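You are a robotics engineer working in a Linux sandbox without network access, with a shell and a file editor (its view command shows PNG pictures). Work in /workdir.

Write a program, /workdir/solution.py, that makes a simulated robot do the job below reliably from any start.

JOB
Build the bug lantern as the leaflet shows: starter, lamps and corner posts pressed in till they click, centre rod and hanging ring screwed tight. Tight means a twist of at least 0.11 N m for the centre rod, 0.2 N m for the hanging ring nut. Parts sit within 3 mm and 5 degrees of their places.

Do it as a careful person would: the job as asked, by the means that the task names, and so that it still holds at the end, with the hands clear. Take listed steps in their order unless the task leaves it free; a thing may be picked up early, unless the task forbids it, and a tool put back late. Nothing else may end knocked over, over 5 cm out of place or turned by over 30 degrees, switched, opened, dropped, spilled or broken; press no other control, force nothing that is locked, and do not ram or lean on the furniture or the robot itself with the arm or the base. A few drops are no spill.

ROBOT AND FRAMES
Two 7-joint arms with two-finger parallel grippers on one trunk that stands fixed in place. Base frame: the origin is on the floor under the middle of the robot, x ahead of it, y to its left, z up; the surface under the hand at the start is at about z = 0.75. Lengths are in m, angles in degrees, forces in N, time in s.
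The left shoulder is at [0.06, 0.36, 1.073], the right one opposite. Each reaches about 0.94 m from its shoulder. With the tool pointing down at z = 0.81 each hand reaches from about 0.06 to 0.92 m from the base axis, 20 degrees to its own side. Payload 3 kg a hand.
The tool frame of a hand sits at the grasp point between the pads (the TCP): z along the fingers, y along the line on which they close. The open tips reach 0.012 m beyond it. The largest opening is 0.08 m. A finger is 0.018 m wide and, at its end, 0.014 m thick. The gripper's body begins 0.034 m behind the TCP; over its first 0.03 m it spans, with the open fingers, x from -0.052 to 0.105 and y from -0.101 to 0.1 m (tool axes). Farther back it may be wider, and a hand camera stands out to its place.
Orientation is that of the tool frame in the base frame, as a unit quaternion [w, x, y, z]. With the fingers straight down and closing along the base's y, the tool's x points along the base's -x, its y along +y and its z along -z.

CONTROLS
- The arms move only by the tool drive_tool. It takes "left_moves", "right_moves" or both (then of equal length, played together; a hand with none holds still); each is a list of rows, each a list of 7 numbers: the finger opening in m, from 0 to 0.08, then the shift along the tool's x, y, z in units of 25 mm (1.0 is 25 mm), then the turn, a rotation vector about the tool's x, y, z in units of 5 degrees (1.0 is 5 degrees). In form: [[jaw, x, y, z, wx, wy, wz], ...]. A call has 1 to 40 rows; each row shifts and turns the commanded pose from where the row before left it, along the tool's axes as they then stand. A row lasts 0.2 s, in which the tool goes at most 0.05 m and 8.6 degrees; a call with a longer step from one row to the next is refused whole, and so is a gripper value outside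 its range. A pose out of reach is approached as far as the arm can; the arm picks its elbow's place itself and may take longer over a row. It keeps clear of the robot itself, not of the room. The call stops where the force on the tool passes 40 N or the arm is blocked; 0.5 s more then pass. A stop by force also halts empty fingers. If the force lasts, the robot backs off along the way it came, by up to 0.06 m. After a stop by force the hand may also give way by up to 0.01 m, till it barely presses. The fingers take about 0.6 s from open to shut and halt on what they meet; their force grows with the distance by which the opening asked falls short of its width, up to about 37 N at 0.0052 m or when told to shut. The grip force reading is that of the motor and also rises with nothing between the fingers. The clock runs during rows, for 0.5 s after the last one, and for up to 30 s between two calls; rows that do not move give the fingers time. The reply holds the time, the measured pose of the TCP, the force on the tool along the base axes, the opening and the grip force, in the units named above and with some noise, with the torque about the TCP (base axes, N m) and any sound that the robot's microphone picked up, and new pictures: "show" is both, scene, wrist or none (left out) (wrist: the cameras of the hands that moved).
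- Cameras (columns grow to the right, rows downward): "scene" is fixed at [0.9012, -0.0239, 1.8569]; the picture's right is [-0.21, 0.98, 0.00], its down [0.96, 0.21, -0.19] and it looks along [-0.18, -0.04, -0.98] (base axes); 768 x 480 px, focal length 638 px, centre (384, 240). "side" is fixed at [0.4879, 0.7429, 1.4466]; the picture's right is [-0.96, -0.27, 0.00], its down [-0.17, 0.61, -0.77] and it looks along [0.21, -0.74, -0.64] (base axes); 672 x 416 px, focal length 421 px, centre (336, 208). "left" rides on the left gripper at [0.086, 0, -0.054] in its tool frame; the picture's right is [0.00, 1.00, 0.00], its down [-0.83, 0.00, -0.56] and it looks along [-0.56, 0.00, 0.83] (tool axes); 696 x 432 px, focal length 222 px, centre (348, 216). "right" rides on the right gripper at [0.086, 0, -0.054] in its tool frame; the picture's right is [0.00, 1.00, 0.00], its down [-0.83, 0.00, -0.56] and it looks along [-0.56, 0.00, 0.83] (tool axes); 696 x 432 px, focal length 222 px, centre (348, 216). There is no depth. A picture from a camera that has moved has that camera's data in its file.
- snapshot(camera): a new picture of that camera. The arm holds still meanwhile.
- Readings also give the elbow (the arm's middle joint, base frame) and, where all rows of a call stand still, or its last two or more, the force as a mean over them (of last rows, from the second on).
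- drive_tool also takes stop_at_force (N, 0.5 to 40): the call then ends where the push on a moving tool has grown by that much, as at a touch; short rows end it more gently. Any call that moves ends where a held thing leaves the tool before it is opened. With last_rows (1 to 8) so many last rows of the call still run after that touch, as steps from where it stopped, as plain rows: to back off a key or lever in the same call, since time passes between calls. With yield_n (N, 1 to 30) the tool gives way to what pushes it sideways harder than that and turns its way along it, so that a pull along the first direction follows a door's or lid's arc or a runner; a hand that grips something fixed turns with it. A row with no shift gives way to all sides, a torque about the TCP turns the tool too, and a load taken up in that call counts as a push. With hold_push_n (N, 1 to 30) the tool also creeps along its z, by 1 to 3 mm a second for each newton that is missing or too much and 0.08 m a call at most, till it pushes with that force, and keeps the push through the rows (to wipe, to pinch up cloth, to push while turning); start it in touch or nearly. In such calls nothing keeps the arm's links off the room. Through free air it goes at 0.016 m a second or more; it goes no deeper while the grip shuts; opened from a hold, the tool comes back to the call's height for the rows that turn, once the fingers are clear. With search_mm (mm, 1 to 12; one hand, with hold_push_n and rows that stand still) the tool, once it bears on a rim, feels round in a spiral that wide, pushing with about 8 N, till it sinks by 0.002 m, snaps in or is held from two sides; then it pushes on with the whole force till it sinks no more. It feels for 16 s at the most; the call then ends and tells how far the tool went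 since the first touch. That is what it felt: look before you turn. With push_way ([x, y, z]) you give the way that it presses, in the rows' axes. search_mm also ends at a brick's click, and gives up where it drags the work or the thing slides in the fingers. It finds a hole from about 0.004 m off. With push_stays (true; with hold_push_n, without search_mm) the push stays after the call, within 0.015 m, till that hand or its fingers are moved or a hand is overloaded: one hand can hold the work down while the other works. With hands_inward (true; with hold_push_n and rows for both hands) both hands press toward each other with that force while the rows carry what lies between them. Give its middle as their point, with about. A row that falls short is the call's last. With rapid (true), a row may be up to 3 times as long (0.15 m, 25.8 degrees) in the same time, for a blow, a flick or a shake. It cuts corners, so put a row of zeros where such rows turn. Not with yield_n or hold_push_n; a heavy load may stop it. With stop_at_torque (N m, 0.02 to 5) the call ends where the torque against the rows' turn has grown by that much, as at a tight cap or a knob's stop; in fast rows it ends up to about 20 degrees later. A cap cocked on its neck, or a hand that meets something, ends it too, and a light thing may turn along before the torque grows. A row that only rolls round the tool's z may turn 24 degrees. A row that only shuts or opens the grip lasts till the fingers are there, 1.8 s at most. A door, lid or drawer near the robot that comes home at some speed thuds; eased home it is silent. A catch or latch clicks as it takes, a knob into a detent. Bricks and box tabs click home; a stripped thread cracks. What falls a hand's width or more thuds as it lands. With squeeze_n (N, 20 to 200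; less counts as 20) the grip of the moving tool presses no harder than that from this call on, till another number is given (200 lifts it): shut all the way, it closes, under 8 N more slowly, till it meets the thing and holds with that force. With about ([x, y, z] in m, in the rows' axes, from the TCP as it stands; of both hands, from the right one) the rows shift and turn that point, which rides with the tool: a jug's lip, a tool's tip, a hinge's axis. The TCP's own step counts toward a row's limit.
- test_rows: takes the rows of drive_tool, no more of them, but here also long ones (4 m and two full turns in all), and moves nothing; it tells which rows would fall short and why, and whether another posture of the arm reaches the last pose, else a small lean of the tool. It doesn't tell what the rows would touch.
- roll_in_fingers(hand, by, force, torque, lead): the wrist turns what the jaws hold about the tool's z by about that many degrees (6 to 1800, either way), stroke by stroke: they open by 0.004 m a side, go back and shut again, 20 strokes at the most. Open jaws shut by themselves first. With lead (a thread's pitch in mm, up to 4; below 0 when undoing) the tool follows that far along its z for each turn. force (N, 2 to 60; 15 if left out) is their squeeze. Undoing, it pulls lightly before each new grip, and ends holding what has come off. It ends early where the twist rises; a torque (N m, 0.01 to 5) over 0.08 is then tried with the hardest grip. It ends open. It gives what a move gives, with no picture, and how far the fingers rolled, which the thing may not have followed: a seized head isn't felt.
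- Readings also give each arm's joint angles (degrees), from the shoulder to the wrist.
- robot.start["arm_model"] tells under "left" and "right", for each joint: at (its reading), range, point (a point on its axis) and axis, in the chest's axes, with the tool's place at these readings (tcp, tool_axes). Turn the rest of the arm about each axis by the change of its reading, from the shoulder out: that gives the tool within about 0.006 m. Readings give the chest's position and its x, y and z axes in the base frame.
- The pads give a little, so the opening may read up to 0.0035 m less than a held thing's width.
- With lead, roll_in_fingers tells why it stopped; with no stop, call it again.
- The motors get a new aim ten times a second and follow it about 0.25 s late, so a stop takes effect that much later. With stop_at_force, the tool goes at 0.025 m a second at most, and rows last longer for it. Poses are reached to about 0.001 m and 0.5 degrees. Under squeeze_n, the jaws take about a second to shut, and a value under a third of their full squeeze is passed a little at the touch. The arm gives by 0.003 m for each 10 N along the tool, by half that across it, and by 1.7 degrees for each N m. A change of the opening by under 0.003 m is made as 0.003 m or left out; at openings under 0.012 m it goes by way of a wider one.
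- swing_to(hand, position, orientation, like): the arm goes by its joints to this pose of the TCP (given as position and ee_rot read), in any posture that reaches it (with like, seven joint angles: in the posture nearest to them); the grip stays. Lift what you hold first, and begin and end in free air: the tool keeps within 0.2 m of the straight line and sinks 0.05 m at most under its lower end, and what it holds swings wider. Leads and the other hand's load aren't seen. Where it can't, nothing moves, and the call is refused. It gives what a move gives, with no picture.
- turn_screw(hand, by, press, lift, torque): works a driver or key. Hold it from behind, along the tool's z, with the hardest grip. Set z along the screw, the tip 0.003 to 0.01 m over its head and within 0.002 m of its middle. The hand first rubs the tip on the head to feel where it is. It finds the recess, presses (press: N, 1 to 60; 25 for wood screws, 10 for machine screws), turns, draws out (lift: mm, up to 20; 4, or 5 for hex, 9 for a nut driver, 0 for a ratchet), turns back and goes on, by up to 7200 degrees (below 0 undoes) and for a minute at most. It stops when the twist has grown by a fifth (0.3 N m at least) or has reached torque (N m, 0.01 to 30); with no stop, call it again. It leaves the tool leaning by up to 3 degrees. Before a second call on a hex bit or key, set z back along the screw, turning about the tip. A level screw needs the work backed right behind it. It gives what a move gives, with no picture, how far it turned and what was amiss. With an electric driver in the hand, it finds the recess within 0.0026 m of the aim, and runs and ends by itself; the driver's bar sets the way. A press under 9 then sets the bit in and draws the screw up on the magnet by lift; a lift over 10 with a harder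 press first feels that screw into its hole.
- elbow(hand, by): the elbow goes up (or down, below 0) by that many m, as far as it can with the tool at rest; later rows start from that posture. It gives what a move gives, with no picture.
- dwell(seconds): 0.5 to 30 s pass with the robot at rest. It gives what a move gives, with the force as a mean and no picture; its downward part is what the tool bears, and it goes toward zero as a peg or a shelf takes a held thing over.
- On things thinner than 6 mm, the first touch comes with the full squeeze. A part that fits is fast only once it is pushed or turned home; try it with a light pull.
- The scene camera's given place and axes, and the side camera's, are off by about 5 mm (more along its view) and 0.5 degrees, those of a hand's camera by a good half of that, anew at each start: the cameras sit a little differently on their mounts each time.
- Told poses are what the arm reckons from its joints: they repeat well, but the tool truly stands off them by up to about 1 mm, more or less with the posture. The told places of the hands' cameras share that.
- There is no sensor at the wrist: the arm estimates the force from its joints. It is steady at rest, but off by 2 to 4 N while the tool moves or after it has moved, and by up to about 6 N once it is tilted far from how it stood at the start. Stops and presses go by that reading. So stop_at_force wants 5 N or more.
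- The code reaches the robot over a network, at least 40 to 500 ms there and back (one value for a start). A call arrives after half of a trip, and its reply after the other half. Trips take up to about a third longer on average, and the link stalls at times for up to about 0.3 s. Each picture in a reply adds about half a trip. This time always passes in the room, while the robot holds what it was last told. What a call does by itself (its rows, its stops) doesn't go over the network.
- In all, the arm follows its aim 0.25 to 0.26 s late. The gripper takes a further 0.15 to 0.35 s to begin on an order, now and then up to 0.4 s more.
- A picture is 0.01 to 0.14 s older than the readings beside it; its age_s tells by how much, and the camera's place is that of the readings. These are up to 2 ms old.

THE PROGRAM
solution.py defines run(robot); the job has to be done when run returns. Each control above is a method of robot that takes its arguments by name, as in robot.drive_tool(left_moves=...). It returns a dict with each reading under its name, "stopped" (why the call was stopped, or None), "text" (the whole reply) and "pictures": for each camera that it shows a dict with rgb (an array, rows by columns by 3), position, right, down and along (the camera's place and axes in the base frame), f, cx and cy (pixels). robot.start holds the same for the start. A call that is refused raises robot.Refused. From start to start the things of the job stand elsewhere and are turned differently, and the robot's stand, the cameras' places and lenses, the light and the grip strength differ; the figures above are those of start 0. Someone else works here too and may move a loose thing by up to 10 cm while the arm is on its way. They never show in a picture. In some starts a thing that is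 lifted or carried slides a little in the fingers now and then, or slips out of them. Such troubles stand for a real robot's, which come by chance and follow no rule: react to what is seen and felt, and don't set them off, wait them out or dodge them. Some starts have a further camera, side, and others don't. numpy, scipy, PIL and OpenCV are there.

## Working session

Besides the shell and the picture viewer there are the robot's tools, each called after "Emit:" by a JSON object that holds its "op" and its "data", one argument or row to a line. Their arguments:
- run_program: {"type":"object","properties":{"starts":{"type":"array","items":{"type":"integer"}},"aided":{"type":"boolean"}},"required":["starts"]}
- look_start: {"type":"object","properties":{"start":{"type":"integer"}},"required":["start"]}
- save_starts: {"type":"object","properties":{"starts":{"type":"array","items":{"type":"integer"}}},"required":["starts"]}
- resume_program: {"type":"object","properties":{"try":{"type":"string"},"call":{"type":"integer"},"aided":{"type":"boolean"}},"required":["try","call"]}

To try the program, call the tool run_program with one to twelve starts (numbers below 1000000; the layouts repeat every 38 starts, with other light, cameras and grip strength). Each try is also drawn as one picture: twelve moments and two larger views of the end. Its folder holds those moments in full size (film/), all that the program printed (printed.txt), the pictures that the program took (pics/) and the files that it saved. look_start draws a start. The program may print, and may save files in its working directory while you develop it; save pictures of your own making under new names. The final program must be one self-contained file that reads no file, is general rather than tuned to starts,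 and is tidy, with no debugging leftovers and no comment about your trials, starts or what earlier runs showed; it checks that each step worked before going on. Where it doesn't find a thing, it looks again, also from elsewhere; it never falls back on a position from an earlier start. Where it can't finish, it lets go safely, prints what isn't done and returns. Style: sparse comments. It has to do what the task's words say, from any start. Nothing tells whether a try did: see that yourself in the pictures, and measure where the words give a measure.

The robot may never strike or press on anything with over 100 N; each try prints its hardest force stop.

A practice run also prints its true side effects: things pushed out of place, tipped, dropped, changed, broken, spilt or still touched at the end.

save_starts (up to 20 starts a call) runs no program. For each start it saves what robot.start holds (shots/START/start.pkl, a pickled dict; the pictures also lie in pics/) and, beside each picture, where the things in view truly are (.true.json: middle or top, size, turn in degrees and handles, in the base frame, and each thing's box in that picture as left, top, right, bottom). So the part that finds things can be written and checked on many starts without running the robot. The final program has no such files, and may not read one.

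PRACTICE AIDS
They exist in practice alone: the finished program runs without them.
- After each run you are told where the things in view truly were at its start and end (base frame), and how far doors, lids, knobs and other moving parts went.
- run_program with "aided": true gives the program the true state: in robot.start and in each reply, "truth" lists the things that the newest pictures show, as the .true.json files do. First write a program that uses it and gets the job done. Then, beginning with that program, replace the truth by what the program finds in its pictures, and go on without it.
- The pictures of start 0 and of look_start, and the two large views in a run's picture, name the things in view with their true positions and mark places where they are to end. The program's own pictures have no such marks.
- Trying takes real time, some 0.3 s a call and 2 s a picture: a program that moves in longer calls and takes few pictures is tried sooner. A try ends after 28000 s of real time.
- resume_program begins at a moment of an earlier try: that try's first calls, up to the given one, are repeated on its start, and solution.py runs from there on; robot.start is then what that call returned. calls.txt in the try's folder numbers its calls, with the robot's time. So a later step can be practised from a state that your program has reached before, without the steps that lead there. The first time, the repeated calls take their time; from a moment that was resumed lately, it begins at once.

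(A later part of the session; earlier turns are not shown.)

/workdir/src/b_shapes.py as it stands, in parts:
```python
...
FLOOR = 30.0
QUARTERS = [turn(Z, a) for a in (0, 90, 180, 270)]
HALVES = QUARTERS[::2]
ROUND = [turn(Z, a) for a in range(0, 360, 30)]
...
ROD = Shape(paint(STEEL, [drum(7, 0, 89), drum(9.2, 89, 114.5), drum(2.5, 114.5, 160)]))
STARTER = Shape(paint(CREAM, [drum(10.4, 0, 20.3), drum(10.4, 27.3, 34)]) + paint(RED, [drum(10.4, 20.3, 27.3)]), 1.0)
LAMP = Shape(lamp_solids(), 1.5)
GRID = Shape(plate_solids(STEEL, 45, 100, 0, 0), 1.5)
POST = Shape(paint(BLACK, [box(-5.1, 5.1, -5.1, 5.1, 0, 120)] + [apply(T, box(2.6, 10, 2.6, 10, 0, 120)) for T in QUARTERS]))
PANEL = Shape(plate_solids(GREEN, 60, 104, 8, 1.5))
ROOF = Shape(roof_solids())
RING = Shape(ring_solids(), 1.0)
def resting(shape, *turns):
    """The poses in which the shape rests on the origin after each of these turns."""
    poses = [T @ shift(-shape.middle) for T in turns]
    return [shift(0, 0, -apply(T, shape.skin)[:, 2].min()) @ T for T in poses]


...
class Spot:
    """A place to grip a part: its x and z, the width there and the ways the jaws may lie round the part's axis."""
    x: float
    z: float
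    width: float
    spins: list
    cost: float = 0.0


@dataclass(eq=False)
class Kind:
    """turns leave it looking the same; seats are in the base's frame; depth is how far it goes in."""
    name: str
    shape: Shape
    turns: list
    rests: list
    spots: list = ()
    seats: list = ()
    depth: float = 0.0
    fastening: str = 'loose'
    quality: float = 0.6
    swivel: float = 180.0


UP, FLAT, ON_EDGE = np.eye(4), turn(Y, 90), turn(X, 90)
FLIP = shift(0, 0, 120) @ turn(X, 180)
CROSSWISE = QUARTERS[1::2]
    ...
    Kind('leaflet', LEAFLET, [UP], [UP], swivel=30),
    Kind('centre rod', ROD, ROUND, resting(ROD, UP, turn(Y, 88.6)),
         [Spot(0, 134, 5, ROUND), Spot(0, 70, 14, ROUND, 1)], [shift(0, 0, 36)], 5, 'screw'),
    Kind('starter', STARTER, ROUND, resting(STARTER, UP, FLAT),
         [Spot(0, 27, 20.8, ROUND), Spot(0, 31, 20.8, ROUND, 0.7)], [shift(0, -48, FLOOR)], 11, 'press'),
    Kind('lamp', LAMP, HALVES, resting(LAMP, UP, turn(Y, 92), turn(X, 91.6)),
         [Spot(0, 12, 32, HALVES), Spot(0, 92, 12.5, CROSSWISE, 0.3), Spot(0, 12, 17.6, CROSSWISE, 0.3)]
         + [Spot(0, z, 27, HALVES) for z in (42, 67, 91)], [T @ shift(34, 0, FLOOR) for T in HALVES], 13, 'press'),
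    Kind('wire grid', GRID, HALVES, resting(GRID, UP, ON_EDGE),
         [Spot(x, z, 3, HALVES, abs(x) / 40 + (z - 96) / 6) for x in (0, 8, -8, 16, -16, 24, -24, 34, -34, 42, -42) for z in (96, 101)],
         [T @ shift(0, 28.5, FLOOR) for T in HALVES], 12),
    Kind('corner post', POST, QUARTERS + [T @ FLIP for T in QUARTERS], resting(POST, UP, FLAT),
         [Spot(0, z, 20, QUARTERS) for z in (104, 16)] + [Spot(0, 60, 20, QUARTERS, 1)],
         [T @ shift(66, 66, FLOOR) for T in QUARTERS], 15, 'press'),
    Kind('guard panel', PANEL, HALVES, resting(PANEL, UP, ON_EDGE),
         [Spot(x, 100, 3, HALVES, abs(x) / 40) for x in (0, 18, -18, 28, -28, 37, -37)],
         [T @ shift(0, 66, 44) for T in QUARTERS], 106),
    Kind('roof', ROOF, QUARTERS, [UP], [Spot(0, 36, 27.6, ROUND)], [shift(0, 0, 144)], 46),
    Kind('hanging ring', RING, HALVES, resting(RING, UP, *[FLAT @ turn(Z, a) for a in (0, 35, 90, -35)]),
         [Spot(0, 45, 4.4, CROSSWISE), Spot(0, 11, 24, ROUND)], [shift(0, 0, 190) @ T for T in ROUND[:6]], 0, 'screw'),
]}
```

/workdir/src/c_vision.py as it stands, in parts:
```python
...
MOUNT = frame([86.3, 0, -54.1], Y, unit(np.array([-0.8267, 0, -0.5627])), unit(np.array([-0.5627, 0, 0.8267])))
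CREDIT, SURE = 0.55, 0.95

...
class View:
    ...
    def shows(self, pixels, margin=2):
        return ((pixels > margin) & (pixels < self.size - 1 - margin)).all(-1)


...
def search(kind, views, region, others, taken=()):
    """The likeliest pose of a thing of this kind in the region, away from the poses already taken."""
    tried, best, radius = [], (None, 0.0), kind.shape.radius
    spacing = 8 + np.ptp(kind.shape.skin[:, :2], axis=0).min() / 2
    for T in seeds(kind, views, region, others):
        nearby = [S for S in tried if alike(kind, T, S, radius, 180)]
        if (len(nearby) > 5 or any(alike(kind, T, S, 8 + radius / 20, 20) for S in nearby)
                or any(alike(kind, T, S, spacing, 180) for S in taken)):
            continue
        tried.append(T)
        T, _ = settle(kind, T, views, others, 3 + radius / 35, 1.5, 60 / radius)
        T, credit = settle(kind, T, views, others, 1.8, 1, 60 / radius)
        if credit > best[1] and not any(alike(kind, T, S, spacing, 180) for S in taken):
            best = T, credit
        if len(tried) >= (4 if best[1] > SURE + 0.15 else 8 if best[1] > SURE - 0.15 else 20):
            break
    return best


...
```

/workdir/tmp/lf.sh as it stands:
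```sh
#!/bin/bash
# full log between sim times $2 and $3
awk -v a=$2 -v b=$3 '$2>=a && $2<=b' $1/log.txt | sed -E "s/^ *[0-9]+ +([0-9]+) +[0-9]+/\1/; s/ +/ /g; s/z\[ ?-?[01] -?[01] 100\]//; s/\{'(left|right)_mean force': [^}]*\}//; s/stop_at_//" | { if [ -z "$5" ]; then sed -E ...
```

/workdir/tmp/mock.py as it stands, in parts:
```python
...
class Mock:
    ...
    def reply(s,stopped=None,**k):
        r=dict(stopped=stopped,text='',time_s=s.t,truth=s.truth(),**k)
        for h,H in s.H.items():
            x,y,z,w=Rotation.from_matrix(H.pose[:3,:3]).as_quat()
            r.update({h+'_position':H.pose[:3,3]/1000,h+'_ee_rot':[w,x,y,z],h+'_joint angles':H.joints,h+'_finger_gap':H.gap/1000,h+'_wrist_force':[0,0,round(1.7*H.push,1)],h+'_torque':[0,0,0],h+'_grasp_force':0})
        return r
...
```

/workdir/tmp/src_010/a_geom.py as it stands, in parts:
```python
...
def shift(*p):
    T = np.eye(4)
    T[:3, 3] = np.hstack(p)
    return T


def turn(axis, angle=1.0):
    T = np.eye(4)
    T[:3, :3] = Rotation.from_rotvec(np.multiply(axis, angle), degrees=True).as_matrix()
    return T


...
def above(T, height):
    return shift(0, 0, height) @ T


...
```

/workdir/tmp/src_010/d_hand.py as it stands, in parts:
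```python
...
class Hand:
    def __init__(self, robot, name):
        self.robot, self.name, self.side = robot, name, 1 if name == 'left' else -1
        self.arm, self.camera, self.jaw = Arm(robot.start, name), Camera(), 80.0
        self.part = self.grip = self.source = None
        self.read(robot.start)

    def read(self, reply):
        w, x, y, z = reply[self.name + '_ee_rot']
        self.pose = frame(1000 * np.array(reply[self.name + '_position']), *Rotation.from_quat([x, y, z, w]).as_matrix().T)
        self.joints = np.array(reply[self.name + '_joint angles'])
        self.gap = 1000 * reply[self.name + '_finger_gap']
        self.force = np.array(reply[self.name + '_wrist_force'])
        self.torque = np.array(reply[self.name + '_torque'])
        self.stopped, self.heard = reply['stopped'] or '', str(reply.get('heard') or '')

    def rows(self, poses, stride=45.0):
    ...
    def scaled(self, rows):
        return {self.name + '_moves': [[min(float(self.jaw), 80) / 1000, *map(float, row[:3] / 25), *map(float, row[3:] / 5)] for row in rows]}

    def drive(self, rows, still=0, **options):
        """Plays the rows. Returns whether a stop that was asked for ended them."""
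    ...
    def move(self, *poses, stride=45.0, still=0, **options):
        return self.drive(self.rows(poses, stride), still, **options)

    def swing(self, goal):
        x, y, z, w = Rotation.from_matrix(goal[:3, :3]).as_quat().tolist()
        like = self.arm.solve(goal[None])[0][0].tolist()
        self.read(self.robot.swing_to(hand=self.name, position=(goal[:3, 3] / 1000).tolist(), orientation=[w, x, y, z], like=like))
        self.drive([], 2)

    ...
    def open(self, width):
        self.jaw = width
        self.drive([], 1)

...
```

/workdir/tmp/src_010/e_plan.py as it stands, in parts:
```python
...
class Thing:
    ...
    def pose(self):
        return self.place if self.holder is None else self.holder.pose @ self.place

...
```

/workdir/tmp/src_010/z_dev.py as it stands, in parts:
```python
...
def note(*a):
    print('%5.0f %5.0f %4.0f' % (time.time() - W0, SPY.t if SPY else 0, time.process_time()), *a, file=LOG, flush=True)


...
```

```bash
cd /workdir; for s in 305 326 332; do echo == $s; t=$(grep 'PLACE hanging' runs/010_start$s/log.txt | head -1 | awk '{print $2}'); tmp/lf.sh runs/010_start$s $t $((t+75)) 175 | grep -v 'view \|watcher\|refit' | head -34; done
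```

```text
== 305
1557 #760 r drive 1 [ 640. -161.3 770.3] F [-0.2, 2.1, 0.2] T [-0.13, 0.22, 0.18] gap 23.2/32 
1557 PLACE hanging ring right [ 0. 0. 190.] early 0 cost 7.7 lean 46 room 2.5 [ 13. 36. 25. 97. 47. 32. -95.]
1566 #761 r drive 39 [648.4 96.7 972.2] F [0.0, 2.3, -0.7] T [-0.28, 0.28, 0.14] gap 23.2/32 
1566 sight 0.53 [-2.6 -0. 0.9 0.7 0.2 -0.2] 
1566 sight 0.55 [-3.2 0. 1.2 1.3 0.1 -0.1] 
1566 line up [-11.2 12.6 -22.1] 1.3
1570 #764 r drive 3 [637.3 109.8 958.4] F [-0.3, 1.5, -1.3] T [-0.11, 0.18, 0.09] gap 23.2/33 
1570 sight 0.53 [ 0.5 0.1 -0.4 0.3 0.4 0.1] 
1570 sight 0.53 [ 0.7 0.3 -0.6 0.5 0.6 0.7] 
1570 line up [-6.7 0.6 -8.3] 0.6
1573 #767 r drive 3 [630.9 109.7 958.2] F [-0.4, 2.0, -1.0] T [-0.18, 0.27, 0.16] gap 23.2/32 
1573 sight 0.52 [-0.1 0. -0. 0.1 0.3 0.4] 
1573 sight 0.53 [-0.1 0. -0. 0.8 0.1 0.9] 
1573 line up [-4.7 -2.8 -7.4] 0.7
1577 #770 r drive 3 [626. 107. 958.7] F [0.9, 1.9, -0.9] T [-0.27, 0.36, 0.28] gap 23.2/32 
1579 #771 r drive 1 {'force': 6} [627. 108.7 949.7] F [-0.6, 0.9, -0.1] T [-0.13, 0.19, 0.17] gap 23.2/32 stopped in row 1 (right hand): the force on the tool changed by as mu
1579 lowered -0.5
1582 #772 r drive 13 [625.8 114.8 958.1] F [13.2, 10.1, 14.0] T [-0.26, -0.01, 0.39] gap 23.2/32 
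1585 #773 r drive 1 [625.7 115. 957.8] F [0.8, 0.1, 1.0] T [-0.04, 0.21, 0.12] gap 30.0/0 
1587 #774 r drive 4 [622.6 110.9 993.8] F [0.3, 1.1, 0.0] T [0.06, 0.24, 0.01] gap 30.0/0 
1587 DONE hanging ring q 0.30 [ 0.8 -1.2 0.8 -0.1 -2.7 -0.9] 
1587 PICK hanging ring right spot(0,45,w4.4) at [ 0. 0. 45.] along [ -0. 0. -100.] x [ -0. -100. 0.] skew 0 cost 1.1 lean 0 [ 40. 39. 0. 74. 0. 67. -80.]
1592 #777 l drive 15 [ 540. 522.4 1039.5] F [-1.0, -0.5, 0.1] T [-0.14, -0.24, 0.12] gap 80.0/0 
1598 #778 r drive 21 [ 626. 112.6 1040.9] F [-2.2, 1.3, -1.6] T [-0.32, -0.25, -0.03] gap 80.0/0 
1604 #780 r drive 21 [ 540. -320.7 1040.7] F [-0.9, 1.4, -0.5] T [-0.15, -0.04, -0.09] gap 80.0/0 
1609 #781 l drive 20 [588.5 45.7 992.4] F [-0.6, -0.5, -0.6] T [-0.14, -0.09, -0.01] gap 80.0/0 
1613 #783 l drive 9 [657. 186.4 989.5] F [-1.7, -1.5, -0.7] T [-0.08, -0.05, -0.02] gap 80.0/0 
1613 seek base 0.42 [645.1 110.3 751.8]  yaw 84.4 ERR [-8. 15.2 0.8] tilt 0.2/0 yaw 84.4/-98.0
1620 #785 l drive 9 [619.3 351.2 989.2] F [-0.6, -2.1, -1.0] T [-0.07, 0.03, 0.08] gap 80.0/0 
1624 #787 l drive 9 [769.8 402.3 989.3] F [-1.1, -1.1, -0.1] T [-0.06, -0.13, -0.01] gap 80.0/0 
1628 #789 l drive 12 [700.3 161.7 990.2] F [-1.7, -0.4, 0.3] T [-0.21, 0.08, 0.09] gap 80.0/0 
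== 326
1405 #594 r drive 1 [ 690. -343.4 772.3] F [-0.8, -1.0, 0.6] T [0.16, 0.18, 0.15] gap 23.0/42 
1405 PLACE hanging ring right [ 0. 0. 190.] early 0 cost 6.9 lean 45 room 2.2 [ 8. 49. 15. 70. 34. 75. -113.]
1412 #595 r drive 26 [705.2 -13.4 970.3] F [-1.5, 1.6, 1.9] T [-0.12, -0.01, 0.02] gap 23.0/42 
1416 #596 l drive 17 [586.9 192.8 949. ] F [-0.4, -0.5, 0.3] T [0.13, 0.1, 0.0] gap 79.8/0 
1416 sight 0.59 [ 1.1 -0.1 -1.1 -0.2 0.5 0.5] 
1416 sight 0.58 [ 1.3 -0.1 -1.7 0.4 1.7 0.7] 
1416 line up [ -3.5 5.5 -19.7] 0.8
1421 #599 r drive 3 [701.9 -8.4 958.3] F [-0.5, 2.1, 0.8] T [-0.08, -0.04, 0.14] gap 23.0/42 
1421 sight 0.60 [-0.3 0.3 -0.5 0.2 0.4 0.2] 
1421 sight 0.60 [-0.2 0.2 -0.5 0.8 0.5 0.6] 
1421 SETBACK: the hanging ring has shifted in the fingers
1425 #602 l drive 2 [586.9 192.8 949.1] F [-0.3, 0.0, 0.2] T [0.04, 0.06, -0.02] gap 79.8/0 
1427 #603 r drive 2 [701.9 -8.5 958.3] F [-0.5, 2.1, 0.9] T [-0.09, -0.03, 0.15] gap 23.0/42 
1427 PLACE hanging ring right [ 0. 0. 190.] early 0 cost 8.3 lean 46 room 1.1 [ -2. 34. 36. 107. 51. 9. -87.]
1431 #604 r drive 14 [694.5 -5.8 969.8] F [-1.5, 0.4, 0.8] T [-0.02, 0.04, 0.2] gap 23.0/42 
1436 #605 l drive 17 [677.3 228.1 949.1] F [1.0, 0.0, 0.9] T [0.02, 0.23, -0.01] gap 79.8/0 
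1436 sight 0.61 [ 0.5 0.3 -0.5 0.4 -1. -0.5] 
1436 sight 0.59 [-0.9 0.2 0.4 1.3 -0.5 0.8] 
1436 line up [ -5.5 0.9 -20.7] 1.6
1440 #608 r drive 3 [689.4 -5.2 957.2] F [-1.2, 0.9, 1.7] T [0.03, 0.09, 0.15] gap 23.0/42 
1446 #611 r drive 16 [ 538.1 -422.2 1040. ] F [0.6, -0.7, 1.2] T [0.23, 0.28, -0.17] gap 23.0/42 
1453 #612 l drive 30 [646. -67. 990.9] F [0.5, 0.2, -0.5] T [0.05, 0.02, -0.14] gap 79.8/0 
1457 #614 l drive 9 [721.3 68.1 989.2] F [1.7, 0.4, 2.0] T [0.0, 0.23, -0.02] gap 79.8/0 
1457 seek base 0.60 [693.6 10.5 752.1] z[ 0 -3 100] yaw 92.3 ERR [-8.5 15.7 1.1] tilt 1.9/0 yaw 92.3/90.0
1457 SETBACK: the base had moved
1464 #616 l drive 2 [721.3 68.1 989.1] F [1.7, 0.4, 2.0] T [0.0, 0.23, -0.01] gap 79.8/0 
1466 #617 r drive 2 [ 538.7 -421.7 1039.8] F [-1.8, -0.5, 1.1] T [0.09, -0.16, -0.05] gap 22.9/42 
1466 PLACE hanging ring right [ 0. 0. 190.] early 0 cost 7.7 lean 45 room 1.5 [ 1. 34. 33. 106. 49. 12. -84.]
1471 #618 l drive 16 [ 541.1 416.4 1040. ] F [-1.8, -0.2, 0.3] T [0.04, -0.2, 0.01] gap 79.8/0 
1476 #619 r drive 19 [694.1 5.1 971.6] F [-2.2, 2.1, 2.2] T [-0.22, 0.12, -0.15] gap 22.9/42 
1480 #620 l drive 17 [578.3 209.8 949.5] F [-1.6, 2.0, 0.0] T [-0.19, -0.02, 0.0] gap 79.8/0 
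1480 sight 0.57 [-1.3 -0.4 0.9 0.2 0.1 0. ] 
1480 sight 0.58 [-1.7 -0.5 1.2 0.8 0.3 0.6] 
1480 line up [ 2.2 0.1 -20.3] 1.2
== 332
1684 #694 r drive 1 [ 701.8 -377.1 774.2] F [2.9, -3.6, 0.3] T [0.17, -0.11, 0.03] gap 22.5/40 
1684 PLACE hanging ring right [ 0. 0. 190.] early 0 cost 6.9 lean 45 room 2.3 [ -0. 34. 33. 106. 49. 13. -86.]
1691 #695 r drive 30 [704.6 -14.3 968.4] F [3.2, -3.2, -1.8] T [0.01, 0.1, 0.15] gap 22.3/39 
1691 sight 0.43 [-3. -0. 0.6 0.2 1. 0.2] 
1691 sight 0.50 [-7.6 0.4 0.3 -0.2 10.7 -1.5] 
1691 SETBACK: the hanging ring has shifted in the fingers
1696 #698 l drive 2 [591.1 192.7 949.9] F [-0.2, -2.4, 0.5] T [0.26, 0.16, -0.06] gap 80.0/0 
1698 #699 r drive 2 [704.6 -14.4 968.5] F [3.2, -3.2, -1.8] T [0.01, 0.13, 0.16] gap 22.3/41 
1700 #700 r drive 3 [704.2 -13.8 998.6] F [2.8, -2.7, -1.3] T [-0.18, 0.12, 0.07] gap 22.3/40 
1700 sight 0.44 [ 1.7 0.2 -1.1 -0.4 0.3 -0.2] 
1700 sight 0.49 [ 3.2 -0.6 -5.2 -1.8 6.4 -1.2] 
1700 LAY hanging ring [ 695.9 -361.8 766.1] z[ 1 100 0] yaw -91.7
1714 #702 r drive 21 [ 696.2 -357.9 798.6] F [1.2, -2.6, -1.8] T [0.08, 0.0, 0.07] gap 21.6/41 
1717 #703 r drive 1 {'force': 6} [ 696. -356.3 773. ] F [2.2, -2.1, -0.6] T [-0.09, 0.21, -0.09] gap 21.6/40 {'stops so far': '1, the hardest at 40 N'}
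1718 #704 r drive 1 [ 695.2 -355.8 772.8] F [1.4, -1.8, -1.8] T [-0.06, 0.06, -0.11] gap 29.6/0 
1720 #705 r drive 1 [ 695.1 -355.8 772.7] F [1.5, -1.7, -1.7] T [-0.05, 0.07, -0.08] gap 35.7/0 
1722 #706 r drive 4 [ 695. -356. 832.7] F [2.3, -2.4, -4.0] T [-0.15, -0.02, -0.18] gap 35.7/0 
1722 PICK hanging ring right spot(0,11,w24) at [-8.2 0. 11. ] along [ 71. -0. -71.] x [-71. 0. -71.] skew 0 cost 10.8 lean 45 [ 26. 50. -18. 96. -38. 54. -49.]
1726 #707 r drive 8 [ 696.2 -350.7 829.5] F [2.4, -1.5, -4.5] T [-0.28, 0.1, -0.12] gap 79.8/0 
1726 #709 test every row is in reach
1730 #710 r drive 1 [ 696.1 -350.7 829.5] F [2.3, -1.6, -4.5] T [-0.28, 0.12, -0.11] gap 35.9/0 
1732 #711 r drive 1 [ 696.7 -350.7 819.7] F [0.1, -0.2, -2.3] T [-0.35, -0.22, -0.01] gap 35.9/0 {'stops so far': '1, the hardest at 40 N'}
1735 #712 r drive 2 {'force': 8} [ 695. -350.3 774.1] F [2.2, -0.6, -1.8] T [-0.29, -0.08, -0.08] gap 35.9/0 {'stops so far': '1, the hardest at 40 N'}
1737 #713 r drive 1 [ 694.9 -350.3 773.8] F [2.4, -0.7, -2.0] T [-0.32, -0.07, -0.09] gap 22.9/40 
1737 PLACE hanging ring right [ 0. 0. 190.] early 0 cost 6.8 lean 45 room 2.3 [ 9. 52. 15. 64. 33. 79. -113.]
1745 #714 r drive 29 [712.1 -11.7 972.3] F [2.8, -3.8, -2.0] T [0.19, 0.22, -0.1] gap 22.7/39 
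1745 sight 0.57 [-1.8 0.6 0.6 0.3 0.1 -0.8] 
1745 sight 0.55 [-2.4 0.6 1. 0.6 -0.2 -1.3] 
1745 line up [ -3.4 -0.9 -21. ] 1.0
1750 #717 r drive 3 [708.7 -13. 959.4] F [3.6, -4.7, -1.5] T [0.23, 0.17, -0.06] gap 22.7/40 
1750 sight 0.51 [ 1.2 0.5 -0.7 0.6 1. -0.8] 
1750 sight 0.54 [ 1.7 0.8 1.8 -0.3 -5.5 -0.1] 
1750 line up [-2.4 1.9 -8. ] 1.4
1755 #720 r drive 3 [706.7 -11.2 959.3] F [2.7, -4.3, -2.0] T [0.46, 0.07, -0.12] gap 22.7/40 
```

```bash
cd /workdir; cp -r src tmp/src_011pre; python3 - <<'EOF'
import re
def sub(f, a, b, n=1):
    s=open(f).read()
    assert s.count(a)>=1, (f,a)
    open(f,'w').write(s.replace(a,b) if n==0 else s.replace(a,b,n))

f='src/b_shapes.py'
sub(f,'''    """A place to grip a part: its x and z, the width there and the ways the jaws may lie round the part's axis."""''',
'''    """A place to grip a part: its x and z, the width there and the ways the jaws may lie round the part's axis.
    It is amid if the part runs on evenly to both sides."""''')
sub(f,'''    cost: float = 0.0


@dataclass(eq=False)
class Kind:
    """turns leave it looking the same; seats are in the base's frame; depth is how far it goes in."""''','''    cost: float = 0.0
    amid: bool = False


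@dataclass(eq=False)
class Kind:
    """turns leave it looking the same; seats are in the base's frame; depth is how far it goes in and lean how far
    the hand may lean while fitting it; quality is the share of its edges that a clear picture shows."""''')
sub(f,'''    fastening: str = 'loose'
    quality''','''    fastening: str = 'loose'
    lean: float = 40.0
    quality''')
s=open(f).read()
i=s.index("    Kind('centre rod'")
s=s[:i]+'''    Kind('centre rod', ROD, ROUND, resting(ROD, UP, turn(Y, 88.6)),
         [Spot(0, 134, 5, ROUND), Spot(0, 70, 14, ROUND, 1, True)], [shift(0, 0, 36)], 5, 'screw', 64),
    Kind('starter', STARTER, ROUND, resting(STARTER, UP, FLAT),
         [Spot(0, 27, 20.8, ROUND), Spot(0, 31, 20.8, ROUND, 0.7)], [shift(0, -48, FLOOR)], 11, 'press'),
    Kind('lamp', LAMP, HALVES, resting(LAMP, UP, turn(Y, 92), turn(X, 91.6)),
         [Spot(0, 12, 32, HALVES), Spot(0, 12, 17.6, CROSSWISE, 0.3)]
         + [Spot(0, z, 27, HALVES, 0, z == 61) for z in (42, 61, 76, 91)]
         + [Spot(0, z, 12.5, CROSSWISE, 0.3, z == 61) for z in (61, 88)],
         [T @ shift(34, 0, FLOOR) for T in HALVES], 13, 'press'),
    Kind('wire grid', GRID, HALVES, resting(GRID, UP, ON_EDGE),
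         [Spot(x, z, 3, HALVES, abs(x) / 40 + (z - 96) / 6)
          for x in (0, 8, -8, 16, -16, 24, -24, 34, -34, 42, -42) for z in (96, 101)],
         [T @ shift(0, 28.5, FLOOR) for T in HALVES], 12, lean=55),
    Kind('corner post', POST, QUARTERS + [T @ FLIP for T in QUARTERS], resting(POST, UP, FLAT),
         [Spot(0, z, 20, QUARTERS) for z in (104, 16)] + [Spot(0, 60, 20, QUARTERS, 1, True)],
         [T @ shift(66, 66, FLOOR) for T in QUARTERS], 15, 'press'),
    Kind('guard panel', PANEL, HALVES, resting(PANEL, UP, ON_EDGE),
         [Spot(x, 100, 3, HALVES, abs(x) / 40) for x in (0, 18, -18, 28, -28, 37, -37)],
         [T @ shift(0, 66, 44) for T in QUARTERS], 106, lean=55),
    Kind('roof', ROOF, QUARTERS, [UP], [Spot(0, 36, 27.6, ROUND)], [shift(0, 0, 144)], 46, quality=0.75),
    Kind('hanging ring', RING, HALVES, resting(RING, UP, *[FLAT @ turn(Z, a) for a in (0, 35, 90, -35)]),
         [Spot(0, 45, 4.4, CROSSWISE), Spot(0, 11, 24, ROUND)], [shift(0, 0, 186) @ T for T in ROUND[:6]], 4, 'screw', 25),
]}
'''
open(f,'w').write(s)

f='src/c_vision.py'
sub(f,'CREDIT, SURE = 0.55, 0.95','CREDIT, GOOD, SURE = 0.55, 0.78, 0.95')
sub(f,"8 if best[1] > SURE - 0.15 else 20","8 if best[1] > GOOD else 20")

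f='src/d_hand.py'
sub(f,'''        self.part = self.grip = self.source = None
''','''        self.part = self.grip = self.source = self.taken = None
        self.clicks = 0
''')
sub(f,'''        self.stopped, self.heard = reply['stopped'] or '', str(reply.get('heard') or '')
''','''        self.stopped = reply['stopped'] or ''
        self.clicks += 'snap' in str(reply.get('heard'))
''')
sub(f,'''        return {self.name + '_moves': [[min(float(self.jaw), 80) / 1000, *map(float, row[:3] / 25), *map(float, row[3:] / 5)] for row in rows]}
''','''        jaw = min(float(self.jaw), 80) / 1000
        return {self.name + '_moves': [[jaw, *(row / [25, 25, 25, 5, 5, 5]).tolist()] for row in rows]}
''')
sub(f,'''    def swing(self, goal):''','''    def lift(self, height):
        self.move(above(self.pose, height), still=2)

    def roll(self, angle, **options):
        count = int(abs(angle) / 23) + 1
        return self.drive([np.r_[np.zeros(5), angle / count]] * count, **options)

    def lower(self, goal, beyond, slack, force=6):
        """Comes down to the goal or until something bears. Returns how far above the goal it ended."""
        for _ in range(4):
            before = self.pose[2, 3]
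            stopped = self.move(above(goal, -beyond), stop_at_force=force)
            if not stopped or self.pose[2, 3] - goal[2, 3] < slack or before - self.pose[2, 3] < 1:
                break
        return self.pose[2, 3] - goal[2, 3]

    def feel(self):
        """Feels round for the opening that the held part stands over."""
        self.drive([], 6, hold_push_n=9, search_mm=5, push_way=(-self.pose[2, :3]).tolist())

    def press(self, clicks):
        """Pushes straight down, giving way sideways, until there has been a further click."""
        aim, idle = self.pose[:3, 3].copy(), self.force
        for _ in range(20):
            spare = 39 - np.linalg.norm(self.force)
            if self.clicks > clicks or spare < 2:
                break
            step = np.r_[np.clip(0.15 * (self.force - idle)[:2], -1, 1), -min(3, spare / 2.5)]
            aim += step
            if self.move(shift(step) @ self.pose, stride=1.7, stop_at_force=40):
                return
        if self.clicks == clicks and self.move(above(self.pose, -9), stop_at_force=40):
            return
        self.move(shift(self.pose[:3, 3] - aim + 9 * Z * (spare < 2)) @ self.pose)

    def tug(self):
        """Whether the held part stays where it is under a light pull."""
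        self.drive([], 2)
        before = self.pose[2, 3]
        self.lift(4)
        rise = self.pose[2, 3] - before
        note('  tug', round(rise, 2))  # dev
        self.lift(-4)
        return rise < 2.5

    def swing(self, goal):''')
EOF
sed -n '/def press/,/def tug/p' src/d_hand.py
```

```text
    def press(self, clicks):
        """Pushes straight down, giving way sideways, until there has been a further click."""
        aim, idle = self.pose[:3, 3].copy(), self.force
        for _ in range(20):
            spare = 39 - np.linalg.norm(self.force)
            if self.clicks > clicks or spare < 2:
                break
            step = np.r_[np.clip(0.15 * (self.force - idle)[:2], -1, 1), -min(3, spare / 2.5)]
            aim += step
            if self.move(shift(step) @ self.pose, stride=1.7, stop_at_force=40):
                return
        if self.clicks == clicks and self.move(above(self.pose, -9), stop_at_force=40):
            return
        self.move(shift(self.pose[:3, 3] - aim + 9 * Z * (spare < 2)) @ self.pose)

    def tug(self):
```

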